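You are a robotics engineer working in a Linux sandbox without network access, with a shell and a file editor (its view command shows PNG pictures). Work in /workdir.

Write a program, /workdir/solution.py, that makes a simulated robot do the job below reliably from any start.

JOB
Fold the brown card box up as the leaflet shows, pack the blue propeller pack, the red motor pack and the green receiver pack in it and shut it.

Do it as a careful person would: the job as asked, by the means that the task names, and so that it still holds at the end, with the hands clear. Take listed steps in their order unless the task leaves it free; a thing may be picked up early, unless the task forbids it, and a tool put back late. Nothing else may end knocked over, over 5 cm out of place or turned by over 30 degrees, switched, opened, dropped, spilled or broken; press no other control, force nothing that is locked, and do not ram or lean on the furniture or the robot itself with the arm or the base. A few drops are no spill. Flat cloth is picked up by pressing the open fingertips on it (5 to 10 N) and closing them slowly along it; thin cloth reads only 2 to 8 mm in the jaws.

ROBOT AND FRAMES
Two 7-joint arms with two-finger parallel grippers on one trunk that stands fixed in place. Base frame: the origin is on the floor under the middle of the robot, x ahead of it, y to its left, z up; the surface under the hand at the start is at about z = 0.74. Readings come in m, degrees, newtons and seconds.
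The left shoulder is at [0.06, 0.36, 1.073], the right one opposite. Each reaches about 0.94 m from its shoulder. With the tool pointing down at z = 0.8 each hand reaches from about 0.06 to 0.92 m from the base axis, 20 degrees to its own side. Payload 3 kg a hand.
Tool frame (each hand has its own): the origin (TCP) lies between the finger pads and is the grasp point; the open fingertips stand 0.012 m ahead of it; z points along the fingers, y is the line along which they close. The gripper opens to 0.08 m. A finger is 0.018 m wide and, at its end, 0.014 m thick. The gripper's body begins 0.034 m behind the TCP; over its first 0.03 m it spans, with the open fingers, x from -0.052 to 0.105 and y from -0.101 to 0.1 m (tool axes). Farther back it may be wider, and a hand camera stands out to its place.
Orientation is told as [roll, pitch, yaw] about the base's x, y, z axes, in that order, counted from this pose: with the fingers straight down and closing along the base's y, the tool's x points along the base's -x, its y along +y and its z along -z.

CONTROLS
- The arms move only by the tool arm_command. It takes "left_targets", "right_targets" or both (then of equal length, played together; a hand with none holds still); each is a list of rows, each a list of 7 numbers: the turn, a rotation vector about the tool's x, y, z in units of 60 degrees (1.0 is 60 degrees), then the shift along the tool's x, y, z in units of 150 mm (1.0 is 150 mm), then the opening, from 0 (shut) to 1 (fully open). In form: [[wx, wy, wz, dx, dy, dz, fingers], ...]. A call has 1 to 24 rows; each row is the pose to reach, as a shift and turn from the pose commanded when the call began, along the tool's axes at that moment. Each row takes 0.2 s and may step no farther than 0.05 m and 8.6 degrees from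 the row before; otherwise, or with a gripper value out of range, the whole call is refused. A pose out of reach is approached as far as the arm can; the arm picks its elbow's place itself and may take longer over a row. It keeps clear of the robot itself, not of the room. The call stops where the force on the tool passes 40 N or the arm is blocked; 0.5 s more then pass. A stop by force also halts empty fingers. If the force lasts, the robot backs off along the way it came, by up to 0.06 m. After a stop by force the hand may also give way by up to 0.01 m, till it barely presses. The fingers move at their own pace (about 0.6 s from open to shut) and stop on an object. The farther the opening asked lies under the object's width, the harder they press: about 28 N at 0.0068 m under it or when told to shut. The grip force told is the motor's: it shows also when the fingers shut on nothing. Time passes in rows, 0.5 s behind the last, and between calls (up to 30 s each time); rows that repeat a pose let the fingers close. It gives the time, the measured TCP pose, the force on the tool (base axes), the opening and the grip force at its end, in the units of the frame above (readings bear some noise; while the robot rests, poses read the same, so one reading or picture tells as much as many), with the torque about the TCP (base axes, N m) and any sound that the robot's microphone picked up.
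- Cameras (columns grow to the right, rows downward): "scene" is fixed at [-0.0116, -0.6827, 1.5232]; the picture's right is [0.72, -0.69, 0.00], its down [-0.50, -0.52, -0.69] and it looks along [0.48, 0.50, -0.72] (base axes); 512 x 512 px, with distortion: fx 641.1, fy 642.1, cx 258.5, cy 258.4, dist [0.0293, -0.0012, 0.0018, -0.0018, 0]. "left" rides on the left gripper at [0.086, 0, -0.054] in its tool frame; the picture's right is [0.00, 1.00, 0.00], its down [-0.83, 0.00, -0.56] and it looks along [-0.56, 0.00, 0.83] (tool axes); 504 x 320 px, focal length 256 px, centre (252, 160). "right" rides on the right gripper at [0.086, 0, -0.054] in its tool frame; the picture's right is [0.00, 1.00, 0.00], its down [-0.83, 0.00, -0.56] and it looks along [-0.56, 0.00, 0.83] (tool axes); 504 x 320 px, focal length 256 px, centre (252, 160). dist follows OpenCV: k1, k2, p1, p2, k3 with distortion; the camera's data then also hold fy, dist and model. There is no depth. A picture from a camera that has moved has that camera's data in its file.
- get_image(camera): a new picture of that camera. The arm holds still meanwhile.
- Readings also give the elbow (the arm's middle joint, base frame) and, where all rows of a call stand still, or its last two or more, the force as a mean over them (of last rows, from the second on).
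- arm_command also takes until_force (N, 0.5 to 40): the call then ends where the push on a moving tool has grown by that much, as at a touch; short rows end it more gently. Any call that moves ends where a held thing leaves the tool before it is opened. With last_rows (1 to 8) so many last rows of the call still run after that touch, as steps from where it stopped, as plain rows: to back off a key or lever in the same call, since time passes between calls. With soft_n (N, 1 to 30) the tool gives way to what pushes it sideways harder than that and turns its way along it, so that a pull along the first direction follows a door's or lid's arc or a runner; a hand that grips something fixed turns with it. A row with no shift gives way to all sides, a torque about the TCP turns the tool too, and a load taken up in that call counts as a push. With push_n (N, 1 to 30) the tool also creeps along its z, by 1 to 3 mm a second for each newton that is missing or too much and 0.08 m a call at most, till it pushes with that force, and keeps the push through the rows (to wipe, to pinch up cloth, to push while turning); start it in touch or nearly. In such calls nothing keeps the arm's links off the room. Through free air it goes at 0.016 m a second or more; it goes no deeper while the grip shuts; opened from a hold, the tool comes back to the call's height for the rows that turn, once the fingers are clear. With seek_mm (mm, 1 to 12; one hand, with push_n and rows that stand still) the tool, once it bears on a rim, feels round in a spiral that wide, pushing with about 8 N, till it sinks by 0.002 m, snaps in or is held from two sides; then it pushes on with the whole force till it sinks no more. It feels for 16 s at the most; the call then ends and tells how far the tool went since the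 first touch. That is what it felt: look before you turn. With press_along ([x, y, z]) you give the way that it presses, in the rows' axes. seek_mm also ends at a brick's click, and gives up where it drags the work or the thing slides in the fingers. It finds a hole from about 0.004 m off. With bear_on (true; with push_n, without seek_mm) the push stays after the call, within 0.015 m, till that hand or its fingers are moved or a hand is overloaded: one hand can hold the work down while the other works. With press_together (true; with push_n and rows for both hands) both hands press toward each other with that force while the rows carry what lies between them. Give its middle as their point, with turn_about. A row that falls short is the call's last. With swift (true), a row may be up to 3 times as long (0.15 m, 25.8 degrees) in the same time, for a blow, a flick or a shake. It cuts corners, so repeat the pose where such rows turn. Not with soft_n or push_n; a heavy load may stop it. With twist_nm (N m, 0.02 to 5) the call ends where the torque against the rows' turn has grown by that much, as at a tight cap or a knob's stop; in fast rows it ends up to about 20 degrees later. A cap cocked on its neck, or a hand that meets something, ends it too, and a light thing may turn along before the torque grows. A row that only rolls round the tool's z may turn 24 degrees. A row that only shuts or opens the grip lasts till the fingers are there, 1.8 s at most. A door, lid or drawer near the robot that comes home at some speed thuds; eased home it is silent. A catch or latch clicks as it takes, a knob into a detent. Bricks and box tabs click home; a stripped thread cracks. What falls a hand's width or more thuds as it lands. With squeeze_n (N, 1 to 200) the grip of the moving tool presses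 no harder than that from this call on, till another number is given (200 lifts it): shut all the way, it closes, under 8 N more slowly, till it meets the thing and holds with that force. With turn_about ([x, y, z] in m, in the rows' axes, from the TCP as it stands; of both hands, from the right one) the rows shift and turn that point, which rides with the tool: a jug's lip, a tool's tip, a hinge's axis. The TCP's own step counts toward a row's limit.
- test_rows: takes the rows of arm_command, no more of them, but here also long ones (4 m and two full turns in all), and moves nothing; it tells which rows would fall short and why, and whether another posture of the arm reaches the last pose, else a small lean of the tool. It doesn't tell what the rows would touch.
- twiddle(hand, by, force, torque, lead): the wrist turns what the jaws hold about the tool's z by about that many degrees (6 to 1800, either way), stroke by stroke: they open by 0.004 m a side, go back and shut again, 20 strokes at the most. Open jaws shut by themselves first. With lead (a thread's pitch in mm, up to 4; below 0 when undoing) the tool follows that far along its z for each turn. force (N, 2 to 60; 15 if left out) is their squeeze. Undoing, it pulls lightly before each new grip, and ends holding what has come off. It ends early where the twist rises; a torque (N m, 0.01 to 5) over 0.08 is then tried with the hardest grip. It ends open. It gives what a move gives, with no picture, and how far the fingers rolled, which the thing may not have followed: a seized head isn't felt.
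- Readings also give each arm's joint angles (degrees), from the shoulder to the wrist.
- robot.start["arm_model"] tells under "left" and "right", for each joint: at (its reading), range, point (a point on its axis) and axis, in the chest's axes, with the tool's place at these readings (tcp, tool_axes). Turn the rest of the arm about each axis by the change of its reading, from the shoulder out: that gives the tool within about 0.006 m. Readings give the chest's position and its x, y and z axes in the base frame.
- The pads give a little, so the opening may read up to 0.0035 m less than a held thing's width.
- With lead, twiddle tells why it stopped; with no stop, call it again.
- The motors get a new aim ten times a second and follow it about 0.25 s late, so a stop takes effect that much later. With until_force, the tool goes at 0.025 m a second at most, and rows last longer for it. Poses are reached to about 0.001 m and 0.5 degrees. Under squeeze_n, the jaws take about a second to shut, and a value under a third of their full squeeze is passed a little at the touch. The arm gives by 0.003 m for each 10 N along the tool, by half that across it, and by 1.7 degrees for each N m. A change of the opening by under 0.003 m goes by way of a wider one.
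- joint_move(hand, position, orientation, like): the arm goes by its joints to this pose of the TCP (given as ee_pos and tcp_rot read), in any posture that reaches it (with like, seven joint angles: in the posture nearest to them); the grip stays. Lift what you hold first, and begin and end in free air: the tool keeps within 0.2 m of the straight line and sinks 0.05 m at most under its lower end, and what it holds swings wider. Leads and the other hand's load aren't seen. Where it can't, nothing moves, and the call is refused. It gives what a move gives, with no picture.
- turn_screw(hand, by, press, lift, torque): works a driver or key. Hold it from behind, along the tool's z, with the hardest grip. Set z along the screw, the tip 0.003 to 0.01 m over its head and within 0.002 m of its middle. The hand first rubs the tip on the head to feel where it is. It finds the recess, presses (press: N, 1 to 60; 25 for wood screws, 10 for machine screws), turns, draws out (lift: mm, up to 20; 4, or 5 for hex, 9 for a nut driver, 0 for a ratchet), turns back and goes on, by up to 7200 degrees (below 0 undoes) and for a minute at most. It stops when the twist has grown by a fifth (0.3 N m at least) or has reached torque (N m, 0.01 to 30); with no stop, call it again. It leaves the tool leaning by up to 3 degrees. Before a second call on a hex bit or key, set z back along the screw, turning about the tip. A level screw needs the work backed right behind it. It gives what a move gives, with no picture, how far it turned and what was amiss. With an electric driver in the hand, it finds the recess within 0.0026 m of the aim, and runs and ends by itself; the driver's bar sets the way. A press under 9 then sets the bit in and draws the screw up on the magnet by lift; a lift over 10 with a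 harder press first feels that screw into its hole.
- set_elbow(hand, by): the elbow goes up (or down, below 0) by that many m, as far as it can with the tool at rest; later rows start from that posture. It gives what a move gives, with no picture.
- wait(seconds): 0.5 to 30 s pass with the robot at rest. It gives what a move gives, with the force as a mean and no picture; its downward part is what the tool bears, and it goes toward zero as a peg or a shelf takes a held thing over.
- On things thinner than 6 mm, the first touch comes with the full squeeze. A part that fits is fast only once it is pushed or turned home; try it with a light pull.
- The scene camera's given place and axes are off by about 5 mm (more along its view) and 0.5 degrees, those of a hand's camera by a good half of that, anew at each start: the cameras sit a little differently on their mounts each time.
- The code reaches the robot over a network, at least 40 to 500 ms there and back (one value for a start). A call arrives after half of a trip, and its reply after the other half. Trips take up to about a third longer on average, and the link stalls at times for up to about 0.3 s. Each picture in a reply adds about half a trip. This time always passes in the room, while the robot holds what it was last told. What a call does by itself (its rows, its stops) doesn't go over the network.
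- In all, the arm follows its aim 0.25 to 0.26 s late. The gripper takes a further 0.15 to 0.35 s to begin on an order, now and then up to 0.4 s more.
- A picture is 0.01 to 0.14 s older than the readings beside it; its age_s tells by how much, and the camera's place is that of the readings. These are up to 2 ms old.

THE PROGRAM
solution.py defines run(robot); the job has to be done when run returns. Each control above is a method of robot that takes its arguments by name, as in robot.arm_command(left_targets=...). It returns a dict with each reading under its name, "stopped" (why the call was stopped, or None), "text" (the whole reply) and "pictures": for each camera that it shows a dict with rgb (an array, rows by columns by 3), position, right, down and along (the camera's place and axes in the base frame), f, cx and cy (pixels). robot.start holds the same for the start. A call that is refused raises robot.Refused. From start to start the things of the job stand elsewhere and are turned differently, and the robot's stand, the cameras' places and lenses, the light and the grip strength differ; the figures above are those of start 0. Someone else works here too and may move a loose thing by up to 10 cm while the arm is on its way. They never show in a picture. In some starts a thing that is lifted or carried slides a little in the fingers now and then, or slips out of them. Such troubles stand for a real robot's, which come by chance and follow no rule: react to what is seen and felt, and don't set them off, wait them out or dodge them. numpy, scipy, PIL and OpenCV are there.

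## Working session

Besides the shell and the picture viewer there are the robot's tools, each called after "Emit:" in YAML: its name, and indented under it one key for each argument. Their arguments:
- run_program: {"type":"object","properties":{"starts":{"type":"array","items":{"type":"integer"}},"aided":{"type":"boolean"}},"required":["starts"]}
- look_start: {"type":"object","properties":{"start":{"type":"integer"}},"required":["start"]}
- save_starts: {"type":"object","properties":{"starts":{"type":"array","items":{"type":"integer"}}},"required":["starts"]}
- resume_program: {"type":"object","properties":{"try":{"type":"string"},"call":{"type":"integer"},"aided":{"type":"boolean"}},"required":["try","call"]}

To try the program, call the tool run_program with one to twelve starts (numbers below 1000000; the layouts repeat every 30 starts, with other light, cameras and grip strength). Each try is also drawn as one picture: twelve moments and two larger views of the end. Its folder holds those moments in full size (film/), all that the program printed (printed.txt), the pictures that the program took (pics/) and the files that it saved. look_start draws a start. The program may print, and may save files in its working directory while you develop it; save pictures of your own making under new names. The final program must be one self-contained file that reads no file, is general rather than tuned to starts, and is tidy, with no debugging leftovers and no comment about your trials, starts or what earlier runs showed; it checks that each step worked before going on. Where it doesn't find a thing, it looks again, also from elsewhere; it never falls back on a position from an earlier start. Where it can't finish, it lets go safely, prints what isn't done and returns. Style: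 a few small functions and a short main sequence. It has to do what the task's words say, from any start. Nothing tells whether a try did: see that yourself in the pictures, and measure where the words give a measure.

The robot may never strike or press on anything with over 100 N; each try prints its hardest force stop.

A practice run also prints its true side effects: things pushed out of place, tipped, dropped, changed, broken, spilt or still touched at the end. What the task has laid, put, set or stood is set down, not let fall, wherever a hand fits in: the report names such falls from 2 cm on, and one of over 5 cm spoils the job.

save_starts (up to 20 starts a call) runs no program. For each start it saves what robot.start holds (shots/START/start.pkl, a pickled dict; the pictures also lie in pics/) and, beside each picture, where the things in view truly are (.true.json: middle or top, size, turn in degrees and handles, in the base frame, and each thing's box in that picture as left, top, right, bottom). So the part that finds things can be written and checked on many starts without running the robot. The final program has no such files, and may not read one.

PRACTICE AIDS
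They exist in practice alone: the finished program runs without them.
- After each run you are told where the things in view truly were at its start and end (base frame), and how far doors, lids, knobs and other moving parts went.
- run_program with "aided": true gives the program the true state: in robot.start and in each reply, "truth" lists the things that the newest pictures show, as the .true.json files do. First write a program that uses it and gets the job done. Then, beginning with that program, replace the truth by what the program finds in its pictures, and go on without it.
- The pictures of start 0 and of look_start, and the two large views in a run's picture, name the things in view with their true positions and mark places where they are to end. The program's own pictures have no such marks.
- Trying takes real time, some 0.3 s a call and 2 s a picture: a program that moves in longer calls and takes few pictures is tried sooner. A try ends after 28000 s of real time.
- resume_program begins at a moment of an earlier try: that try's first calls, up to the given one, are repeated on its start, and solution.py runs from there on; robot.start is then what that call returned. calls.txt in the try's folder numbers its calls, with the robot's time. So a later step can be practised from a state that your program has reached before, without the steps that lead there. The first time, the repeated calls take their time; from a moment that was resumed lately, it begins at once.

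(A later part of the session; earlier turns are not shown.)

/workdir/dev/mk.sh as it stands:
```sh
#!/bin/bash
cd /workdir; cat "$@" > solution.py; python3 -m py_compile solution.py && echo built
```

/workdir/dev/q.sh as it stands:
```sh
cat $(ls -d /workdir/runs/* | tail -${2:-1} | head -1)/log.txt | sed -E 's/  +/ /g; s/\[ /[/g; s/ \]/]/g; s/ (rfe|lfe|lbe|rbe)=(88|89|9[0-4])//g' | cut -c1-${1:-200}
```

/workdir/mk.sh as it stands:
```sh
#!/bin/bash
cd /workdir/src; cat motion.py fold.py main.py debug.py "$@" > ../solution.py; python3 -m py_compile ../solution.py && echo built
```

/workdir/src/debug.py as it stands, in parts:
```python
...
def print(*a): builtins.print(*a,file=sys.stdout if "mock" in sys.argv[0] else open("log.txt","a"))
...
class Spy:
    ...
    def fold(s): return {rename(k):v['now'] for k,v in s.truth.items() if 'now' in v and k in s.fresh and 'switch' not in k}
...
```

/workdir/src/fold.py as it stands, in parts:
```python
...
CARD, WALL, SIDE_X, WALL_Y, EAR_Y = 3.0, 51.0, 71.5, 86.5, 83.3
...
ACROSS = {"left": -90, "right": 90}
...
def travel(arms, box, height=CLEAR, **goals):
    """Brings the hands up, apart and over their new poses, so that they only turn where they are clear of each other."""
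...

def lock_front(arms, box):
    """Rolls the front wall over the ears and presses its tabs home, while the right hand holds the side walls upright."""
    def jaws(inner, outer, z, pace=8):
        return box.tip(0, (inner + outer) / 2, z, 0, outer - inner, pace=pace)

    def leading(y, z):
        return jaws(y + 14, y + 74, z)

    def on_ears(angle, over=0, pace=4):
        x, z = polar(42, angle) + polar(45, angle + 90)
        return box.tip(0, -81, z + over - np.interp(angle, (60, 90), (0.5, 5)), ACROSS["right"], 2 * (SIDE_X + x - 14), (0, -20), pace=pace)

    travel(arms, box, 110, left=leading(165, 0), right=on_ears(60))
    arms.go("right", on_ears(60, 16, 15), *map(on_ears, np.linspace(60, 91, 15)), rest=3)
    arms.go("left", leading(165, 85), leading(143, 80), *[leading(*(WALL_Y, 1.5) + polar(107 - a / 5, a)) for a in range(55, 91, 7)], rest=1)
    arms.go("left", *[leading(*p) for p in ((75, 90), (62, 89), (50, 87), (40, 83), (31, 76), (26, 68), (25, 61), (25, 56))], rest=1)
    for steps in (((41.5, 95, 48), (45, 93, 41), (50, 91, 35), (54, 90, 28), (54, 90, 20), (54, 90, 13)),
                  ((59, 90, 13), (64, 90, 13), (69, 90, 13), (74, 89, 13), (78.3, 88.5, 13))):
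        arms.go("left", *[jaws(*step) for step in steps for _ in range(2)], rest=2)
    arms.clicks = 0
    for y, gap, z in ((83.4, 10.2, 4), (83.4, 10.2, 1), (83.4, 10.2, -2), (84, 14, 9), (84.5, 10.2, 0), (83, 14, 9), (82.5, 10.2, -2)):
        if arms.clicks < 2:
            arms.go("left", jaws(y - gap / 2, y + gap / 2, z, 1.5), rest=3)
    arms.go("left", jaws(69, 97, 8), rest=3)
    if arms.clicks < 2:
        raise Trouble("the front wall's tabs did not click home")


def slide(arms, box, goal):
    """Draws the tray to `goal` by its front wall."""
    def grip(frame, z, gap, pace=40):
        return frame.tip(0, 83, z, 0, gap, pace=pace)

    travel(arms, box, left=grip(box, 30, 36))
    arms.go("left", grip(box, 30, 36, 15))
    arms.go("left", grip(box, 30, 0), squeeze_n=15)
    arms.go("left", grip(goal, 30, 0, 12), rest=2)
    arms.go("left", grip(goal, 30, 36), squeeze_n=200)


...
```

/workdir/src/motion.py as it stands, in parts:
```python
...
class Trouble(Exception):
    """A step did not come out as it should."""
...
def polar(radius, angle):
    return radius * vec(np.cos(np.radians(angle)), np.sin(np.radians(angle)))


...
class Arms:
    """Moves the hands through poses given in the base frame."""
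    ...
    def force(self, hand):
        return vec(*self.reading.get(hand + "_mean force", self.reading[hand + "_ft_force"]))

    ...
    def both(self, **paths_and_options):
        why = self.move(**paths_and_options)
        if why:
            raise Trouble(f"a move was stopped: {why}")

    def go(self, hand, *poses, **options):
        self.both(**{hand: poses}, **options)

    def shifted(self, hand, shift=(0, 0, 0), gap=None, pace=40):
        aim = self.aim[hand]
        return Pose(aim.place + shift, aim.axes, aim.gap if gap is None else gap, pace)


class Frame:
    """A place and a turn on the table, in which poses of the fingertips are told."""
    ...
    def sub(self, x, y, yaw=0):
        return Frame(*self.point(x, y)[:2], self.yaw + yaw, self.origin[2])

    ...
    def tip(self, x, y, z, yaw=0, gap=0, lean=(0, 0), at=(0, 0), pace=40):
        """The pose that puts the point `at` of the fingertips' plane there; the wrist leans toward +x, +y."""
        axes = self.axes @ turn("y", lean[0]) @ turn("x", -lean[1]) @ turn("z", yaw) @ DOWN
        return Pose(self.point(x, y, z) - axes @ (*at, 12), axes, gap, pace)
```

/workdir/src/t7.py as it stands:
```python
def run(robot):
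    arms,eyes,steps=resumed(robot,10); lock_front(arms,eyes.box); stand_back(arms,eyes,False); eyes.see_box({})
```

```bash
cd /workdir; tail -3 runs/094_start3/calls.txt; cat > src/t9.py <<'E'
def run(robot):
    arms=Arms(Spy(robot)); box=arms.robot.box=Frame(470.5,-166.8,-1.6).sub(2,2)
    arms.aim['right']=arms.shifted('right',(0,0,-7))
    def jaws(inner, outer, z, pace=8):
        return box.tip(0, (inner + outer) / 2, z, 0, outer - inner, pace=pace)
    for z in (8,6,4,2,0,-2):
        arms.go('left',jaws(69,97,z,1.5),rest=3)
        if arms.clicks: break
E
./mk.sh aided.py t9.py
```

```text
158 352.9 s arm_command
159 355.7 s arm_command
160 357.3 s arm_command
built
```

Emit:
resume_program:
  try: "094_start3"
  call: 160
  aided: true

```text
start 3: the program ran to its end; ended at 366 s after 6 calls; force stops 0; side effects: spares box right back ear is still touched; spares box left back ear is still touched; spares box roll is still touched; picture: runs/095_start3/film.png
truly, at the start (base frame, m): brown card box middle [0.489, -0.171, 0.741], turned 156.0 degrees; blue propeller pack middle [0.393, 0.143, 0.749], turned -132.0 degrees; brown card box inside top [0.489, -0.173, 0.743], turned 156.0 degrees; red motor pack middle [0.453, 0.06, 0.75], turned -4.0 degrees; green receiver pack middle [0.548, 0.127, 0.748], turned 104.0 degrees; box leaflet middle [0.749, -0.163, 0.873], turned -90.0 degrees; label carton middle [0.783, -0.225, 1.249], turned -94.0 degrees; lamp strip carton middle [0.783, -0.317, 1.262], turned -87.0 degrees; brown card box left side middle [0.579, -0.21, 0.741], turned to -0.0 degrees (shut 90.0, open 0.0); connector carton middle [0.783, -0.407, 1.24], turned -92.0 degrees; brown card box left back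 ear middle [0.534, -0.312, 0.741], turned to 0.0 degrees (shut 90.0, open 0.0); brown card box left front ear middle [0.623, -0.107, 0.741], turned to -0.0 degrees (shut 90.0, open 0.0); brown card box inner wall middle [0.557, -0.016, 0.741], turned to -0.0 degrees (shut 90.0, open 0.0); brown card box back wall middle [0.445, -0.274, 0.741], turned to -0.0 degrees (shut 90.0, open 0.0); brown card box wall top middle [0.546, -0.042, 0.741], turned to -0.0 degrees (shut 90.0, open 0.0); brown card box front wall middle [0.534, -0.068, 0.741], turned to -0.0 degrees (shut 90.0, open 0.0)
truly, at the end (base frame, m): brown card box middle [0.472, -0.167, 0.741], turned 178.0 degrees; blue propeller pack middle [0.393, 0.143, 0.749], turned -132.0 degrees; brown card box inside top [0.472, -0.169, 0.743], turned 178.0 degrees; red motor pack middle [0.703, 0.117, 0.75], turned -89.0 degrees; green receiver pack middle [0.548, 0.127, 0.748], turned 104.0 degrees; brown card box inner wall middle [0.474, -0.088, 0.767], turned to 88.5 degrees (shut 90.0, open 0.0); brown card box front wall middle [0.475, -0.081, 0.767], turned to 90.5 degrees (shut 90.0, open 0.0); brown card box wall top middle [0.475, -0.084, 0.792], turned to 90.6 degrees (shut 90.0, open 0.0); brown card box right front ear middle [0.433, -0.083, 0.766], turned to 90.5 degrees (shut 90.0, open 0.0); brown card box left front ear middle [0.516, -0.085, 0.766], turned to 90.1 degrees (shut 90.0, open 0.0); brown card box left back ear middle [0.512, -0.25, 0.766], turned to 93.7 degrees (shut 90.0, open 0.0); brown card box right back ear middle [0.427, -0.247, 0.766], turned to 93.2 degrees (shut 90.0, open 0.0); brown card box back wall middle [0.468, -0.279, 0.741], turned to 0.2 degrees (shut 90.0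, open 0.0); brown card box right side middle [0.401, -0.165, 0.767], turned to 91.5 degrees (shut 90.0, open 0.0); brown card box left side middle [0.543, -0.169, 0.767], turned to 91.5 degrees (shut 90.0, open 0.0); brown card box lid middle [0.465, -0.386, 0.742], turned to -0.2 degrees (shut 90.0, open 0.0)
truly, parts that move: brown card box left side turns from 90 (shut) to 0 (open) degrees: -0 at the start, -0 to 92 on the way, 91.5 at the end; brown card box left back ear turns from 90 (shut) to 0 (open) degrees: 0 at the start, 0 to 93.7 on the way, 93.7 at the end; brown card box left front ear turns from 90 (shut) to 0 (open) degrees: -0 at the start, -0 to 90.9 on the way, 90.1 at the end; brown card box inner wall turns from 90 (shut) to 0 (open) degrees: -0 at the start, -0 to 103.3 on the way, 88.5 at the end; brown card box back wall turns from 90 (shut) to 0 (open) degrees: -0 at the start, -0 to 0.4 on the way, 0.2 at the end; brown card box wall top turns from 90 (shut) to 0 (open) degrees: -0 at the start, -0 to 97.5 on the way, 90.6 at the end; brown card box front wall turns from 90 (shut) to 0 (open) degrees: -0 at the start, -0 to 90.5 on the way, 90.5 at the end; brown card box right front ear turns from 90 (shut) to 0 (open) degrees: 90.5 at the start, 89.6 to 90.9 on the way, 90.5 at the end
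```

```bash
cd /workdir; bash dev/q.sh
```

```text
[1] run:801 L[-1.1 80.5 7.6] g28.1/0 F[-2 -2 12] rF[2 0 25] b[0 -2 0]-0 iw=89 fw=90 wt=91 rs=92 ls=92 
[2] run:801 L[-1.1 80.5 7.6] g28.1/0 F[-1 -1 16] rF[1 1 25] b[0 -2 0]-0 iw=89 fw=90 wt=91 rs=92 ls=92 
[3] run:801 L[-0.9 80.3 7.6] g28.1/0 F[-4 1 19] rF[1 0 25] b[0 -2 0]-0 iw=89 fw=90 wt=91 rs=92 ls=92 
[4] run:801 L[-0.8 80.2 7.6] g28.1/0 F[-3 1 23] rF[1 0 24] b[0 -2 0]-0 iw=89 fw=90 wt=91 rs=92 ls=92 
[5] run:801 L[-0.7 80.1 7.5] g28.1/0 F[-5 2 27] rF[2 0 24] b[0 -2 0]-0 iw=89 fw=90 wt=91 rs=92 ls=92 
[6] run:801 L[-0.6 79.9 7.5] g28.1/0 F[-7 4 32] rF[2 0 24] b[0 -2 0]-0 iw=88 fw=90 wt=91 rs=92 ls=92 
```

```bash
cd /workdir; cat > src/t9.py <<'E'
def run(robot):
    print(robot.start['text'])
    arms=Arms(Spy(robot)); box=arms.robot.box=Frame(470.5,-166.8,-1.6).sub(2,2)
    def jaws(inner, outer, z, pace=8):
        return box.tip(0, (inner + outer) / 2, z, 0, outer - inner, pace=pace)
    for z in (10,8,6):
        arms.go('left',jaws(69,97,z,1.5),rest=3); print(arms.reading['text'][-300:])
    arms.go('left',jaws(69,97,70,8),rest=3)
    arms.go('right',arms.shifted('right',(0,0,50),pace=6),rest=3)
E
./mk.sh aided.py t9.py
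```

```text
built
```

Emit:
resume_program:
  try: "094_start3"
  call: 160
  aided: true

```text
start 3: the program ran to its end; ended at 367 s after 5 calls; force stops 0; side effects: none; picture: runs/096_start3/film.png
truly, at the start (base frame, m): brown card box middle [0.489, -0.171, 0.741], turned 156.0 degrees; blue propeller pack middle [0.393, 0.143, 0.749], turned -132.0 degrees; brown card box inside top [0.489, -0.173, 0.743], turned 156.0 degrees; red motor pack middle [0.453, 0.06, 0.75], turned -4.0 degrees; green receiver pack middle [0.548, 0.127, 0.748], turned 104.0 degrees; box leaflet middle [0.749, -0.163, 0.873], turned -90.0 degrees; label carton middle [0.783, -0.225, 1.249], turned -94.0 degrees; lamp strip carton middle [0.783, -0.317, 1.262], turned -87.0 degrees; brown card box left side middle [0.579, -0.21, 0.741], turned to -0.0 degrees (shut 90.0, open 0.0); connector carton middle [0.783, -0.407, 1.24], turned -92.0 degrees; brown card box left back ear middle [0.534, -0.312, 0.741], turned to 0.0 degrees (shut 90.0, open 0.0); brown card box left front ear middle [0.623, -0.107, 0.741], turned to -0.0 degrees (shut 90.0, open 0.0); brown card box inner wall middle [0.557, -0.016, 0.741], turned to -0.0 degrees (shut 90.0, open 0.0); brown card box back wall middle [0.445, -0.274, 0.741], turned to -0.0 degrees (shut 90.0, open 0.0); brown card box wall top middle [0.546, -0.042, 0.741], turned to -0.0 degrees (shut 90.0, open 0.0); brown card box front wall middle [0.534, -0.068, 0.741], turned to -0.0 degrees (shut 90.0, open 0.0)
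truly, at the end (base frame, m): brown card box middle [0.471, -0.167, 0.741], turned 178.0 degrees; blue propeller pack middle [0.393, 0.143, 0.749], turned -132.0 degrees; brown card box inside top [0.471, -0.168, 0.743], turned 178.0 degrees; red motor pack middle [0.703, 0.117, 0.75], turned -89.0 degrees; green receiver pack middle [0.548, 0.127, 0.748], turned 104.0 degrees; brown card box wall top middle [0.473, -0.083, 0.792], turned to 90.6 degrees (shut 90.0, open 0.0); brown card box front wall middle [0.474, -0.08, 0.767], turned to 89.4 degrees (shut 90.0, open 0.0); brown card box inner wall middle [0.473, -0.087, 0.767], turned to 88.6 degrees (shut 90.0, open 0.0); brown card box right front ear middle [0.431, -0.082, 0.767], turned to 89.6 degrees (shut 90.0, open 0.0); brown card box left back ear middle [0.511, -0.251, 0.767], turned to 89.9 degrees (shut 90.0, open 0.0); brown card box right back ear middle [0.425, -0.248, 0.767], turned to 89.8 degrees (shut 90.0, open 0.0); brown card box back wall middle [0.467, -0.279, 0.742], turned to 0.0 degrees (shut 90.0, open 0.0); brown card box left side middle [0.542, -0.169, 0.767], turned to 90.1 degrees (shut 90.0, open 0.0); brown card box right side middle [0.399, -0.164, 0.767], turned to 89.2 degrees (shut 90.0, open 0.0); brown card box lid middle [0.464, -0.386, 0.742], turned to -0.0 degrees (shut 90.0, open 0.0); brown card box left lid wing middle [0.551, -0.392, 0.742], turned to 0.3 degrees (shut 90.0, open 0.0)
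truly, parts that move: brown card box left side turns from 90 (shut) to 0 (open) degrees: -0 at the start, -0 to 91.6 on the way, 90.1 at the end; brown card box left back ear turns from 90 (shut) to 0 (open) degrees: 0 at the start, 0 to 93.4 on the way, 89.9 at the end; brown card box left front ear turns from 90 (shut) to 0 (open) degrees: -0 at the start, -0 to -0 on the way, -0 at the end; brown card box inner wall turns from 90 (shut) to 0 (open) degrees: -0 at the start, -0 to 88.6 on the way, 88.6 at the end; brown card box back wall turns from 90 (shut) to 0 (open) degrees: -0 at the start, -0 to 0.3 on the way, 0 at the end; brown card box wall top turns from 90 (shut) to 0 (open) degrees: -0 at the start, -0 to 90.6 on the way, 90.6 at the end; brown card box front wall turns from 90 (shut) to 0 (open) degrees: -0 at the start, -0 to 90.5 on the way, 89.4 at the end; brown card box right front ear turns from 90 (shut) to 0 (open) degrees: 90.5 at the start, 89.6 to 90.5 on the way, 89.6 at the end
```

```bash
cd /workdir; bash dev/q.sh | grep -v "^left_\|^right_\|^chest"
```

```text
clock: 356.2
left joints allow a turn about the tool's z of: [290.0, -110.0]
[1] run:801 L[-1.3 80.7 7.7] g28.1/0 F[-1 -4 8] rF[1 1 25] b[0 -2 0]-0 iw=89 fw=90 wt=91 rs=92 ls=92 
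force: 0.1
left joints allow a turn about the tool's z of: [290.0, -110.0]
[2] run:801 L[-1.1 80.7 7.6] g28.1/0 F[-2 -1 12] rF[1 0 25] b[0 -2 0]-0 iw=89 fw=90 wt=91 rs=92 ls=92 
force: 0.0
left joints allow a turn about the tool's z of: [290.0, -110.0]
[3] run:801 L[-1.1 80.7 7.6] g28.1/0 F[-3 0 14] rF[1 0 25] b[0 -2 0]-0 iw=89 fw=90 wt=91 rs=92 ls=92 
force: 0.1
left joints allow a turn about the tool's z of: [290.0, -110.0]
[4] run:802 L[-1.8 83.2 63.1] g28.1/0 F[0 0 0] rF[1 0 26] b[0 -2 0]-0 iw=89 fw=90 wt=91 rs=92 ls=92 
[5] run:803 R[-1.6 -81.6 84.] g22.3/0 F[0 0 0] b[-1 -2 0]-0 iw=89 fw=89 wt=91 rs=89 ls=90 
```

```bash
cd /workdir; python3 - <<'E'
s=open('src/fold.py').read()
a=s.index('def lock_front'); b=s.index('def slide(')
new='''def lock_front(arms, box):
    """Rolls the front wall over the ears and presses its tabs home, while the right hand holds the side walls upright."""
    def jaws(inner, outer, z, pace=8):
        return box.tip(0, (inner + outer) / 2, z, 0, outer - inner, pace=pace)

    def leading(y, z):
        return jaws(y + 14, y + 74, z)

    def on_ears(angle, over=0, pace=4):
        x, z = polar(42, angle) + polar(45, angle + 90)
        return box.tip(0, -81, z + over - np.interp(angle, (60, 90), (0.5, 5)), ACROSS["right"], 2 * (SIDE_X + x - 14), (0, -20), pace=pace)

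    travel(arms, box, 110, left=leading(165, 0), right=on_ears(60))
    arms.go("right", on_ears(60, 16, 15), *map(on_ears, np.linspace(60, 83, 11)), rest=3)
    arms.go("left", leading(165, 85), leading(143, 80), *[leading(*(WALL_Y, 1.5) + polar(107 - a / 5, a)) for a in range(55, 91, 7)], rest=1)
    arms.go("left", *[leading(*p) for p in ((75, 90), (62, 89), (50, 87), (40, 83), (31, 76), (26, 68), (25, 61), (25, 56))], rest=1)
    for steps in (((41.5, 95, 48), (45, 93, 41), (50, 91, 35), (54, 90, 28), (54, 90, 20), (54, 90, 13)),
                  ((59, 90, 13), (64, 90, 13), (69, 90, 13), (73, 89.5, 13), (76.5, 89.5, 13))):
        arms.go("left", *[jaws(*step) for step in steps for _ in range(2)], rest=2)
    arms.clicks = 0
    arms.go("right", *map(on_ears, (85, 87, 89)), rest=3)
    for gap, z in ((10.2, 13), (10.2, 4), (16, 1), (16, 13), (7, 13), (10.2, 1), (16, -2)):
        if arms.clicks < 2:
            arms.go("left", jaws(83.3 - gap / 2, 83.3 + gap / 2, z, 1.5), rest=3)
    arms.go("left", jaws(69, 97, 8), rest=3)
    if arms.clicks < 2:
        raise Trouble("the front wall's tabs did not click home")


'''
open('src/fold.py','w').write(s[:a]+new+s[b:])
E
./mk.sh aided.py t7.py
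```

```text
built
```

Emit:
resume_program:
  try: "089_start3"
  call: 143
  aided: true

```text
start 3: the program crashed; ended at 360 s after 20 calls; force stops 0; side effects: spares box inner is still touched; spares box right back ear is still touched; spares box left back ear is still touched; spares box roll is still touched; picture: runs/097_start3/film.png
truly, at the start (base frame, m): brown card box middle [0.489, -0.171, 0.741], turned 156.0 degrees; blue propeller pack middle [0.393, 0.143, 0.749], turned -132.0 degrees; brown card box inside top [0.489, -0.173, 0.743], turned 156.0 degrees; red motor pack middle [0.453, 0.06, 0.75], turned -4.0 degrees; green receiver pack middle [0.548, 0.127, 0.748], turned 104.0 degrees; box leaflet middle [0.749, -0.163, 0.873], turned -90.0 degrees; label carton middle [0.783, -0.225, 1.249], turned -94.0 degrees; lamp strip carton middle [0.783, -0.317, 1.262], turned -87.0 degrees; brown card box left side middle [0.579, -0.21, 0.741], turned to -0.0 degrees (shut 90.0, open 0.0); connector carton middle [0.783, -0.407, 1.24], turned -92.0 degrees; brown card box left back ear middle [0.534, -0.312, 0.741], turned to 0.0 degrees (shut 90.0, open 0.0); brown card box left front ear middle [0.623, -0.107, 0.741], turned to -0.0 degrees (shut 90.0, open 0.0); brown card box inner wall middle [0.557, -0.016, 0.741], turned to -0.0 degrees (shut 90.0, open 0.0); brown card box back wall middle [0.445, -0.274, 0.741], turned to -0.0 degrees (shut 90.0, open 0.0); brown card box wall top middle [0.546, -0.042, 0.741], turned to -0.0 degrees (shut 90.0, open 0.0); brown card box front wall middle [0.534, -0.068, 0.741], turned to -0.0 degrees (shut 90.0, open 0.0)
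truly, at the end (base frame, m): brown card box middle [0.472, -0.167, 0.741], turned 179.0 degrees; blue propeller pack middle [0.393, 0.143, 0.749], turned -132.0 degrees; brown card box inside top [0.472, -0.168, 0.743], turned 179.0 degrees; red motor pack middle [0.703, 0.117, 0.75], turned -89.0 degrees; green receiver pack middle [0.548, 0.127, 0.748], turned 104.0 degrees; brown card box front wall middle [0.474, -0.08, 0.767], turned to 89.9 degrees (shut 90.0, open 0.0); brown card box inner wall middle [0.474, -0.092, 0.771], turned to 100.4 degrees (shut 90.0, open 0.0); brown card box wall top middle [0.474, -0.083, 0.794], turned to 66.2 degrees (shut 90.0, open 0.0); brown card box right front ear middle [0.432, -0.083, 0.766], turned to 89.8 degrees (shut 90.0, open 0.0); brown card box left front ear middle [0.515, -0.084, 0.766], turned to 89.8 degrees (shut 90.0, open 0.0); brown card box left back ear middle [0.513, -0.249, 0.766], turned to 93.4 degrees (shut 90.0, open 0.0); brown card box right back ear middle [0.428, -0.246, 0.766], turned to 96.8 degrees (shut 90.0, open 0.0); brown card box back wall middle [0.47, -0.279, 0.742], turned to 0.3 degrees (shut 90.0, open 0.0); brown card box right side middle [0.401, -0.165, 0.767], turned to 91.7 degrees (shut 90.0, open 0.0); brown card box left side middle [0.543, -0.168, 0.767], turned to 91.8 degrees (shut 90.0, open 0.0); brown card box lid middle [0.468, -0.386, 0.742], turned to -0.4 degrees (shut 90.0, open 0.0)
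truly, parts that move: brown card box left side turns from 90 (shut) to 0 (open) degrees: -0 at the start, -0 to 91.9 on the way, 91.8 at the end; brown card box left back ear turns from 90 (shut) to 0 (open) degrees: 0 at the start, 0 to 93.4 on the way, 93.4 at the end; brown card box left front ear turns from 90 (shut) to 0 (open) degrees: -0 at the start, -0 to 99 on the way, 89.8 at the end; brown card box inner wall turns from 90 (shut) to 0 (open) degrees: -0 at the start, -0 to 121.6 on the way, 100.4 at the end; brown card box back wall turns from 90 (shut) to 0 (open) degrees: -0 at the start, -0 to 0.5 on the way, 0.3 at the end; brown card box wall top turns from 90 (shut) to 0 (open) degrees: -0 at the start, -0 to 68.3 on the way, 66.2 at the end; brown card box front wall turns from 90 (shut) to 0 (open) degrees: -0 at the start, -0 to 91.1 on the way, 89.9 at the end; brown card box right front ear turns from 90 (shut) to 0 (open) degrees: 90.5 at the start, 89.4 to 98.2 on the way, 89.8 at the end
Traceback (most recent call last):
  File "solution.py", line 797, in run
    arms,eyes,steps=resumed(robot,10); lock_front(arms,eyes.box); stand_back(arms,eyes,False); eyes.see_box({})
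                                       ~~~~~~~~~~^^^^^^^^^^^^^^^
  File "solution.py", line 349, in lock_front
    raise Trouble("the front wall's tabs did not click home")
<run_path>.Trouble: the front wall's tabs did not click home
```

```bash
cd /workdir; bash dev/q.sh
```

```text
[1] see_box:786 look left iw=5 wt=17 fw=46 ls=63 rs=60
[2] see_box:786 look right iw=5 wt=17 fw=46 ls=63 rs=60
frame [470.5 -166.8 740.] -1.6 {'g': array([70., 296.]), 'b': array([-86., 308.])}
[3] travel:180 L[-1.2 208.8 109.4] g60.1/0 F[-1 0 0] R[-0.6 -81.4 110.6] g79.7/0 F[0 -1 0] b[0 0 0]-0 iw=5 wt=17 fw=46 ls=63 rs=60 
[4] lock_front:336 R[2.1 -81.3 50.3] g34.4/0 F[-3 0 22] b[0 0 0]-0 iw=5 wt=17 fw=46 ls=85 rs=84 
[5] lock_front:337 L[-0.9 130.5 90.4] g59.9/0 F[0 0 1] rF[-2 -1 20] b[0 0 0]-0 iw=6 wt=22 fw=79 ls=85 rs=84 
[6] lock_front:338 L[0. 68.6 57.3] g59.5/0 F[0 2 3] rF[0 -1 18] b[0 0 0]-0 iw=27 wt=62 lfe=99 fw=91 rfe=98 ls=85 rs=84 
[7] lock_front:341 L[-0.4 70.6 13.9] g35.9/1 F[0 -2 4] rF[-1 -1 16] b[0 0 0]-0 iw=97 wt=47 fw=88 ls=86 rs=86 
[8] lock_front:341 L[-0.3 85.7 12.2] g13.3/2 F[-1 3 1] rF[-1 -3 14] b[0 5 0]1 iw=119 wt=54 fw=90 lbe=83 rbe=85 ls=88 rs=88 ['stopped in row 12 (left hand): the held thing left the tool; the commanded 
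[9] lock_front:341 L[-0. 85.2 12.4] g14.3/4 F[-1 5 0] R[1.8 -81.7 47.7] g34.5/0 F[0 -2 19] b[0 5 0]1 iw=119 wt=54 fw=90 lbe=84 rbe=86 ls=90 rs=89 
[10] lock_front:343 lF[0 4 0] R[3. -80.8 45.2] g26.5/1 F[-2 0 25] b[1 4 0]1 iw=119 wt=54 fw=90 lbe=87 ls=92 rs=92 
[11] lock_front:346 L[0.2 85.3 12.6] g13.7/2 F[0 6 0] rF[-1 0 24] b[1 4 0]1 iw=120 wt=54 fw=90 lbe=87 ls=92 rs=90 ['stopped in row 4 (left hand): the held thing left the tool; the commanded pose is no
[12] lock_front:346 L[0.5 85.5 12.4] g11.6/2 F[0 0 0] R[4. -81.2 47.3] g26.1/0 F[0 1 5] b[1 3 0]1 iw=121 wt=56 fw=90 ls=92 rs=90 ['stopped in row 2 (left hand): the held thing left the tool; the comma
[13] lock_front:346 L[0.2 84.6 13.] g10.0/8 F[0 4 1] R[4.2 -80.9 44.6] g25.8/0 F[5 0 21] b[1 2 0]1 iw=122 wt=56 fw=90 rbe=95 ls=92 rs=92 
[14] lock_front:346 L[1.1 83.1 10.7] g10.3/8 F[-2 6 14] rF[3 0 20] b[2 1 0]1 iw=116 wt=62 fw=90 rbe=96 ls=92 rs=92 
[15] lock_front:346 L[1.2 82.3 10.1] g16.4/1 F[-4 6 18] rF[3 0 20] b[2 1 0]1 iw=108 wt=65 fw=90 rbe=96 ls=92 rs=92 
[16] lock_front:346 L[-0.2 83.2 12.8] g16.7/1 F[-1 -2 -1] rF[3 0 20] b[2 1 0]1 iw=112 wt=62 fw=90 rbe=96 ls=92 rs=92 
[17] lock_front:346 L[-0.2 83.5 12.7] g9.1/26 F[0 -1 0] rF[2 0 20] b[2 0 0]1 iw=118 wt=62 fw=90 rbe=96 ls=92 rs=92 
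[18] lock_front:346 L[0. 82.4 10.3] g11.2/4 F[-6 6 19] rF[3 0 20] b[2 0 0]1 iw=113 wt=64 fw=90 rbe=97 ls=92 rs=92 
[19] lock_front:346 L[0.5 81.9 9.8] g16.2/0 F[-7 5 25] rF[3 0 19] b[2 0 0]1 iw=105 wt=68 fw=90 rbe=97 ls=92 rs=92 
[20] lock_front:347 L[-0.2 82.7 10.4] g28.2/1 F[-3 1 6] rF[2 0 20] b[2 0 0]1 iw=100 wt=66 fw=90 rbe=97 ls=92 rs=92 
```

```bash
cd /workdir; python3 - <<'E'
s=open('src/fold.py').read()
a=s.index('    arms.clicks = 0\n    arms.go("right", *map(on_ears, (85'); b=s.index('    arms.go("left", jaws(69, 97, 8), rest=3)')
new='''    arms.clicks, y = 0, 83.3
    arms.go("right", *map(on_ears, (85, 87, 88)), rest=3)
    for squeeze, z in ((4, 13), (4, 7), (4, 3), (4, 0), (3, -2), (12, 13), (4, 5), (4, 0), (2, -2)):
        if arms.clicks < 2:
            y += np.clip(0.25 * (arms.force("left") @ box.axes[:, 1] + 2), -2, 2)
            arms.go("left", jaws(y, y, z, 1.5), rest=3, squeeze_n=squeeze)
'''
s=s[:a]+new+s[b:]
s=s.replace('arms.go("left", jaws(69, 97, 8), rest=3)','arms.go("left", jaws(y - 14, y + 14, 8), rest=3, squeeze_n=200)')
open('src/fold.py','w').write(s)
E
./mk.sh aided.py t7.py
```

```text
built
```

Emit:
resume_program:
  try: "089_start3"
  call: 143
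  aided: true

```text
start 3: the program crashed; ended at 359 s after 20 calls; force stops 0; side effects: spares box inner is still touched; spares box right back ear is still touched; spares box left back ear is still touched; spares box roll is still touched; picture: runs/098_start3/film.png
truly, at the start (base frame, m): brown card box middle [0.489, -0.171, 0.741], turned 156.0 degrees; blue propeller pack middle [0.393, 0.143, 0.749], turned -132.0 degrees; brown card box inside top [0.489, -0.173, 0.743], turned 156.0 degrees; red motor pack middle [0.453, 0.06, 0.75], turned -4.0 degrees; green receiver pack middle [0.548, 0.127, 0.748], turned 104.0 degrees; box leaflet middle [0.749, -0.163, 0.873], turned -90.0 degrees; label carton middle [0.783, -0.225, 1.249], turned -94.0 degrees; lamp strip carton middle [0.783, -0.317, 1.262], turned -87.0 degrees; brown card box left side middle [0.579, -0.21, 0.741], turned to -0.0 degrees (shut 90.0, open 0.0); connector carton middle [0.783, -0.407, 1.24], turned -92.0 degrees; brown card box left back ear middle [0.534, -0.312, 0.741], turned to 0.0 degrees (shut 90.0, open 0.0); brown card box left front ear middle [0.623, -0.107, 0.741], turned to -0.0 degrees (shut 90.0, open 0.0); brown card box inner wall middle [0.557, -0.016, 0.741], turned to -0.0 degrees (shut 90.0, open 0.0); brown card box back wall middle [0.445, -0.274, 0.741], turned to -0.0 degrees (shut 90.0, open 0.0); brown card box wall top middle [0.546, -0.042, 0.741], turned to -0.0 degrees (shut 90.0, open 0.0); brown card box front wall middle [0.534, -0.068, 0.741], turned to -0.0 degrees (shut 90.0, open 0.0)
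truly, at the end (base frame, m): brown card box middle [0.471, -0.161, 0.741], turned 179.0 degrees; blue propeller pack middle [0.393, 0.143, 0.749], turned -132.0 degrees; brown card box inside top [0.471, -0.163, 0.743], turned 179.0 degrees; red motor pack middle [0.703, 0.117, 0.75], turned -89.0 degrees; green receiver pack middle [0.548, 0.127, 0.748], turned 104.0 degrees; brown card box front wall middle [0.473, -0.074, 0.767], turned to 89.1 degrees (shut 90.0, open 0.0); brown card box inner wall middle [0.473, -0.085, 0.77], turned to 100.7 degrees (shut 90.0, open 0.0); brown card box wall top middle [0.473, -0.077, 0.794], turned to 68.9 degrees (shut 90.0, open 0.0); brown card box left front ear middle [0.514, -0.078, 0.766], turned to 89.6 degrees (shut 90.0, open 0.0); brown card box right front ear middle [0.431, -0.077, 0.766], turned to 89.6 degrees (shut 90.0, open 0.0); brown card box left back ear middle [0.512, -0.248, 0.766], turned to 83.8 degrees (shut 90.0, open 0.0); brown card box right back ear middle [0.427, -0.245, 0.766], turned to 85.4 degrees (shut 90.0, open 0.0); brown card box back wall middle [0.469, -0.273, 0.742], turned to 0.4 degrees (shut 90.0, open 0.0); brown card box left side middle [0.542, -0.162, 0.767], turned to 91.7 degrees (shut 90.0, open 0.0); brown card box right side middle [0.4, -0.159, 0.767], turned to 91.7 degrees (shut 90.0, open 0.0); brown card box lid middle [0.467, -0.38, 0.742], turned to -0.5 degrees (shut 90.0, open 0.0)
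truly, parts that move: brown card box left side turns from 90 (shut) to 0 (open) degrees: -0 at the start, -0 to 91.8 on the way, 91.7 at the end; brown card box left back ear turns from 90 (shut) to 0 (open) degrees: 0 at the start, 0 to 89.8 on the way, 83.8 at the end; brown card box left front ear turns from 90 (shut) to 0 (open) degrees: -0 at the start, -0 to 97.7 on the way, 89.6 at the end; brown card box inner wall turns from 90 (shut) to 0 (open) degrees: -0 at the start, -0 to 120.3 on the way, 100.7 at the end; brown card box back wall turns from 90 (shut) to 0 (open) degrees: -0 at the start, -0 to 0.8 on the way, 0.4 at the end; brown card box wall top turns from 90 (shut) to 0 (open) degrees: -0 at the start, -0 to 69 on the way, 68.9 at the end; brown card box front wall turns from 90 (shut) to 0 (open) degrees: -0 at the start, -0 to 90.9 on the way, 89.1 at the end; brown card box right front ear turns from 90 (shut) to 0 (open) degrees: 90.5 at the start, 89.4 to 97.7 on the way, 89.6 at the end
Traceback (most recent call last):
  File "solution.py", line 798, in run
    arms,eyes,steps=resumed(robot,10); lock_front(arms,eyes.box); stand_back(arms,eyes,False); eyes.see_box({})
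                                       ~~~~~~~~~~^^^^^^^^^^^^^^^
  File "solution.py", line 350, in lock_front
    raise Trouble("the front wall's tabs did not click home")
<run_path>.Trouble: the front wall's tabs did not click home
```

```bash
cd /workdir; bash dev/q.sh
```

```text
[1] see_box:787 look left iw=5 wt=17 fw=46 ls=63 rs=60
[2] see_box:787 look right iw=5 wt=17 fw=46 ls=63 rs=60
frame [470.5 -166.8 740.] -1.6 {'g': array([70., 296.]), 'b': array([-86., 308.])}
[3] travel:180 L[-1.1 209. 109.9] g60.1/0 F[-1 0 0] R[0.1 -81.3 110.9] g79.7/0 F[0 -1 0] b[0 0 0]-0 iw=5 wt=17 fw=46 ls=63 rs=60 
[4] lock_front:336 R[2.3 -81.3 50.4] g34.4/0 F[-2 1 20] b[0 0 0]-0 iw=5 wt=17 fw=46 ls=84 rs=84 
[5] lock_front:337 L[-0.9 130.9 91.] g60.0/0 F[0 1 0] rF[-2 -1 20] b[0 0 0]-0 iw=6 wt=21 fw=79 ls=84 rs=84 
[6] lock_front:338 L[-0.1 68.7 57.] g60.0/0 F[0 1 4] rF[-2 0 19] b[0 0 0]-0 iw=25 wt=64 lfe=98 fw=91 rfe=98 ls=85 rs=85 
[7] lock_front:341 L[-1. 70.9 13.2] g36.2/1 F[1 -3 2] rF[-2 -1 17] b[1 0 0]-0 iw=96 wt=49 fw=88 ls=86 rs=86 
[8] lock_front:341 L[-0.4 86.3 11.9] g25.8/4 F[0 2 0] rF[-1 -3 14] b[0 11 0]1 iw=109 wt=50 fw=89 lbe=74 rbe=76 ls=87 rs=87 ['stopped in row 12 (left hand): the held thing left the tool; the commanded 
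[9] lock_front:341 L[0.7 87.4 12.] g14.4/7 F[-1 9 1] R[2.2 -82.7 47.8] g34.2/0 F[1 -4 19] b[1 7 0]-0 iw=119 wt=53 fw=90 lbe=80 rbe=82 ls=89 rs=88 
[10] lock_front:343 lF[0 6 0] R[2.4 -81.4 45.1] g27.5/0 F[0 -2 21] b[1 6 0]-0 iw=120 wt=53 fw=90 lbe=84 rbe=85 ls=92 rs=92 
[11] lock_front:347 L[0.5 86.4 13.3] g13.7/3 F[2 2 0] rF[0 -2 21] b[1 6 0]1 iw=120 wt=53 fw=90 lbe=84 rbe=86 ls=92 rs=92 
[12] lock_front:347 L[0.4 86.3 11.4] g13.8/4 F[-1 5 9] rF[0 -1 21] b[1 6 0]1 iw=120 wt=53 fw=90 lbe=85 rbe=86 ls=92 rs=92 
[13] lock_front:347 L[0.7 86.4 11.1] g13.8/3 F[-3 3 15] rF[1 0 20] b[1 6 0]1 iw=118 wt=55 fw=90 lbe=85 rbe=86 ls=92 rs=92 
[14] lock_front:347 L[0.7 86.3 10.7] g14.1/5 F[-3 2 21] rF[1 -1 20] b[1 6 0]1 iw=115 wt=59 fw=90 lbe=85 rbe=86 ls=92 rs=92 
[15] lock_front:347 L[0.8 86.3 10.6] g14.2/4 F[-3 -1 24] rF[0 -1 20] b[1 6 0]1 iw=113 wt=61 fw=90 lbe=85 rbe=86 ls=92 rs=92 
[16] lock_front:347 L[-0.3 89. 12.2] g9.1/12 F[2 -4 0] rF[-1 -1 22] b[0 6 0]1 t1 iw=118 wt=62 fw=90 lbe=84 rbe=86 ls=92 rs=92 
[17] lock_front:347 L[-0.2 89.3 10.5] g9.2/4 F[-5 2 13] rF[0 -1 21] b[0 6 0]1 iw=117 wt=62 fw=90 lbe=84 rbe=86 ls=92 rs=92 
[18] lock_front:347 L[0. 89.2 10.3] g9.3/4 F[-6 3 20] rF[0 -1 20] b[0 6 0]1 iw=115 wt=64 fw=90 lbe=84 rbe=85 ls=92 rs=92 
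[19] lock_front:347 L[0.5 89.3 9.7] g9.5/4 F[-5 1 23] rF[0 -1 21] b[0 6 0]1 iw=112 wt=68 fw=90 lbe=84 rbe=85 ls=92 rs=92 
[20] lock_front:348 L[0.2 90.5 10.2] g27.6/1 F[-1 -4 4] rF[0 -1 21] b[0 6 0]1 iw=101 wt=69 fw=89 lbe=84 rbe=85 ls=92 rs=92 
```

```bash
cd /workdir; for s in 2 10 15 23 19; do echo == $s; grep "lock_front" runs/089_start$s/log.txt | head -9 | sed -E 's/  +/ /g; s/\[ /[/g; s/ \]/]/g; s/ (rfe|lfe|lbe|rbe)=(88|89|9[0-4])//g; s/lock_front:[0-9]+//' | cut -c1-150; done
```

```text
== 2
[133]  R[1.4 -81.4 48.9] g23.7/0 F[-3 0 16] b[0 0 0]0 ls=85 fw=48 wt=17 rs=84 iw=3 
[134]  L[-0.5 131.4 90.4] g60.0/0 F[0 1 -1] rF[-3 0 12] b[0 0 0]0 ls=85 fw=80 wt=21 rs=84 iw=4 
[135]  L[0.1 69.2 57.4] g60.2/0 F[-2 0 4] rF[-2 1 12] b[0 0 0]0 ls=85 lfe=96 fw=91 wt=62 rs=84 iw=27 rfe=98 
[136]  L[0. 71.3 12.9] g36.1/1 F[1 -3 2] rF[-3 0 11] b[0 0 0]0 ls=86 fw=88 wt=49 rs=86 iw=96 
[137]  L[0.6 84.8 12.1] g9.1/24 F[0 3 0] rF[-1 -1 8] b[1 2 0]0 ls=88 fw=90 wt=59 rs=88 iw=121 
[138]  L[1.3 84.2 10.6] g9.0/9 F[-7 9 27] rF[0 0 7] b[1 1 0]0 ls=88 fw=90 wt=63 rs=88 iw=116 
[139]  L[1.3 84.1 10.5] g9.0/26 F[-5 8 26] rF[-1 0 7] b[2 1 0]0 ls=88 fw=90 wt=64 rs=88 iw=116 
[140]  L[1.6 84. 10.1] g9.4/9 F[-5 9 28] rF[0 0 7] b[2 1 0]0 ls=88 fw=90 wt=69 rs=88 iw=111 
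[141]  L[1.9 84.1 9.6] g9.2/26 F[-5 8 28] rF[0 0 7] b[2 1 0]0 ls=88 fw=90 wt=70 rs=88 iw=110 
== 10
[165]  R[-0.4 -81. 48.1] g24.4/0 F[0 0 15] b[0 0 0]-0 ls=85 fw=49 rs=86 iw=4 wt=17 ['stops so far: 3, the hardest at 40 N']
[166]  L[-0.2 130.6 90.] g59.4/0 F[0 1 1] rF[0 -1 14] b[0 0 0]-0 ls=85 fw=80 rs=86 iw=5 wt=21 ['stops so far: 3, the hardest at 40 N']
[167]  L[-0.4 68.3 56.7] g59.4/0 F[1 1 2] rF[0 0 14] b[0 0 0]-0 ls=86 lfe=97 fw=91 rs=87 iw=22 wt=67 ['stops so far: 3, the hardest at 40 N']
[168]  L[-0.3 71.5 13.1] g35.9/1 F[0 -2 1] rF[-1 0 13] b[0 0 0]-0 ls=86 fw=88 rs=87 iw=87 wt=60 ['stops so far: 3, the hardest at 40 N']
[169]  L[-0. 82. 12.5] g9.4/6 F[0 0 -1] rF[1 0 5] b[0 -2 0]-0 lbe=96 ls=88 rbe=95 fw=90 rs=88 iw=119 wt=61 ['stops so far: 3, the hardest at 40 N', 's
[170]  L[-0.2 82.9 12.7] g8.7/35 F[1 -1 0] R[0.6 -80.9 46.8] g24.7/0 F[0 1 13] b[0 -1 0]-0 t1 ls=88 fw=90 rs=89 iw=119 wt=60 ['stops so far: 3, the ha
[171]  L[-0.1 82.7 10.3] g9.2/9 F[-5 6 22] rF[0 0 13] b[0 -1 0]-0 ls=88 fw=90 rs=89 iw=115 wt=65 ['stops so far: 3, the hardest at 40 N']
[172]  L[-0. 82.6 10.3] g8.6/36 F[-5 6 20] rF[0 0 13] b[0 -1 0]-0 ls=88 fw=90 rs=89 iw=115 wt=65 ['stops so far: 3, the hardest at 40 N']
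[173]  L[0.4 82.7 9.3] g9.4/9 F[-5 9 24] rF[0 0 13] b[0 -1 0]-0 ls=89 fw=90 rs=89 iw=105 wt=75 ['stops so far: 3, the hardest at 40 N']
== 15
[190]  R[1.1 -81.6 48.1] g24.9/0 F[-1 0 15] b[0 0 0]0 ls=87 fw=46 rs=88 wt=18 iw=4 ['stops so far: 2, the hardest at 40 N']
[191]  L[-0.9 130. 91.2] g59.7/0 F[0 1 0] rF[0 0 14] b[0 0 0]0 ls=87 fw=79 rs=88 wt=24 iw=5 ['stops so far: 2, the hardest at 40 N']
[192]  L[-0.3 67.9 57.7] g59.9/1 F[1 -2 3] rF[-1 -1 11] b[1 0 0]0 ls=88 fw=90 rs=88 wt=70 iw=18 ['stops so far: 2, the hardest at 40 N']
[193]  L[-0.8 71.2 13.7] g36.2/2 F[0 -1 1] rF[-1 -1 11] b[1 1 0]0 ls=88 fw=88 rs=89 wt=85 iw=62 ['stops so far: 2, the hardest at 40 N']
[194]  L[-0.8 83.5 13.8] g8.9/38 F[0 3 1] rF[-1 -1 12] b[1 1 0]0 ls=88 fw=90 rs=88 wt=69 iw=111 ['stops so far: 2, the hardest at 40 N']
[195]  L[0.2 83.5 9.] g9.4/9 F[-1 8 21] rF[0 -1 11] b[1 0 0]0 ls=89 fw=90 rs=89 wt=78 iw=102 ['stops so far: 2, the hardest at 40 N']
[196]  L[0.2 83.4 8.9] g9.2/38 F[-1 8 22] rF[0 -1 11] b[1 0 0]0 ls=89 fw=90 rs=89 wt=79 iw=101 ['stops so far: 2, the hardest at 40 N']
[197]  L[0.2 83.2 8.8] g9.4/9 F[-1 9 24] rF[0 -1 11] b[1 0 0]0 ls=89 fw=90 rs=89 wt=80 iw=100 ['heard: click, click', 'stops so far: 2, the hardest at
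[198]  L[-1.4 82.6 8.9] g28.3/0 F[0 1 1] rF[0 -1 11] b[1 0 0]0 ls=89 fw=90 rs=89 wt=80 iw=99 ['stops so far: 2, the hardest at 40 N']
== 23
[132]  R[0. -80.5 48.] g24.1/0 F[-2 0 18] b[0 0 0]0 ls=86 rs=85 fw=49 wt=12 rfe=96 iw=10 
[133]  L[-0.1 129. 91.6] g60.1/0 F[0 0 -1] rF[-2 -1 17] b[0 0 0]0 ls=86 rs=85 fw=82 wt=15 rfe=96 iw=11 
[134]  L[-0.1 68.5 56.] g60.1/0 F[1 1 3] rF[-2 -1 16] b[0 0 0]0 ls=86 rs=85 fw=91 wt=67 lfe=97 rfe=97 iw=24 
[135]  L[-0.6 71.9 12.2] g36.4/1 F[0 -2 1] rF[-1 -1 15] b[0 0 0]0 ls=86 rs=86 fw=88 wt=57 iw=90 
[136]  L[-0.3 81.6 12.2] g11.7/0 F[0 -1 0] rF[-1 1 6] b[1 0 1]0 ls=88 rs=88 fw=90 wt=58 rbe=97 iw=118 ['stopped in row 10 (left hand): the held thing 
[137]  L[0.1 82.2 12.8] g9.0/35 F[0 -6 0] R[0.8 -81.1 47.2] g25.5/0 F[-2 0 17] b[1 -1 1]0 ls=88 rs=88 fw=90 wt=60 rbe=96 iw=120 
[138]  L[0.7 82.5 9.5] g9.3/9 F[-4 4 24] rF[-1 1 14] b[1 -1 0]0 ls=89 rs=88 fw=90 wt=71 rbe=95 iw=109 
[139]  L[0.7 82.5 9.4] g9.2/35 F[-3 3 23] rF[-1 0 14] b[1 -1 0]0 ls=89 rs=88 fw=90 wt=72 rbe=95 iw=108 
[140]  L[0.6 82.6 8.4] g9.5/9 F[-4 5 27] rF[0 0 13] b[1 -1 0]0 ls=89 rs=89 fw=90 wt=81 rbe=95 iw=100 ['heard: click, click']
== 19
[128]  R[1.5 -80.9 50.1] g24.5/0 F[-4 -1 12] b[0 0 0]-0 ls=83 rs=83 iw=4 wt=17 fw=47 
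[129]  L[-0.9 131.1 91.] g59.4/0 F[-1 2 1] rF[-3 0 11] b[0 0 0]-0 ls=83 rs=83 iw=5 wt=21 fw=80 
[130]  L[-0.7 69.8 58.4] g59.4/0 F[2 1 3] rF[-2 0 12] b[0 0 0]-0 ls=84 rs=83 rfe=102 iw=31 wt=57 fw=92 lfe=103 
[131]  L[-1.2 70.5 14.9] g36.5/2 F[1 -3 4] rF[-2 0 9] b[1 0 0]-0 ls=85 rs=85 iw=100 wt=43 fw=88 
[132]  L[-0.6 85.2 11.9] g9.0/28 F[0 3 0] rF[0 0 7] b[2 2 0]1 ls=88 rs=88 iw=121 wt=58 fw=90 
[133]  L[0.5 84.4 10.5] g9.3/9 F[-5 8 19] rF[1 -1 6] b[2 1 0]-0 ls=88 rs=88 iw=119 wt=61 fw=90 
[134]  L[0.6 84.1 10.5] g9.0/28 F[-6 8 19] rF[1 0 5] b[2 1 0]-0 ls=88 rs=88 iw=118 wt=61 fw=90 
[135]  L[0.9 84. 10.3] g9.2/10 F[-5 7 22] rF[1 0 6] b[2 0 0]-0 ls=88 rs=88 iw=116 wt=63 fw=90 
[136]  L[1.2 84.2 10.1] g9.2/28 F[-5 8 22] rF[1 -1 5] b[2 0 0]-0 ls=88 rs=88 iw=115 wt=65 fw=90 
```

```bash
cd /workdir; python3 - <<'E'
s=open('src/fold.py').read()
a=s.index('    travel(arms, box, 110, left=leading(165, 0)'); b=s.index('    arms.go("left", jaws(y - 14, y + 14, 8)')
new='''    travel(arms, box, 110, left=leading(165, 0), right=on_ears(60))
    arms.go("right", on_ears(60, 16, 15), *map(on_ears, np.linspace(60, 86.5, 12)), rest=3)
    arms.go("left", leading(165, 85), leading(143, 80), *[leading(*(WALL_Y, 1.5) + polar(107 - a / 5, a)) for a in range(55, 91, 7)], rest=1)
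    arms.go("left", *[leading(*p) for p in ((75, 90), (62, 89), (50, 87), (40, 83), (31, 76), (26, 68), (25, 61), (25, 56))], rest=1)
    for steps in (((41.5, 95, 48), (45, 93, 41), (50, 91, 35), (54, 90, 28), (54, 90, 20), (54, 90, 13)),
                  ((59, 90, 13), (64, 90, 13), (69, 90, 13), (74, 90, 13), (78, 89, 13), (83.3, 83.3, 13))):
        arms.go("left", *[jaws(*step) for step in steps for _ in range(2)], rest=2)
    arms.clicks, y = 0, 83.3
    for gap, z, sides in ((10.4, 12, 86.5), (10.4, 5, 86.5), (10.4, 0, 86.5), (10.4, -3, 84), (10.4, -3, 89), (14, -3, 86)):
        if arms.clicks < 2:
            y += np.clip(0.25 * (arms.force("left") @ box.axes[:, 1] + 2), -2, 2)
            arms.both(left=[jaws(y - gap / 2, y + gap / 2, z, 1.5)], right=[on_ears(sides, pace=0.5)], rest=3)
'''
s=s[:a]+new+s[b:]
open('src/fold.py','w').write(s)
E
./mk.sh aided.py t7.py
```

```text
built
```

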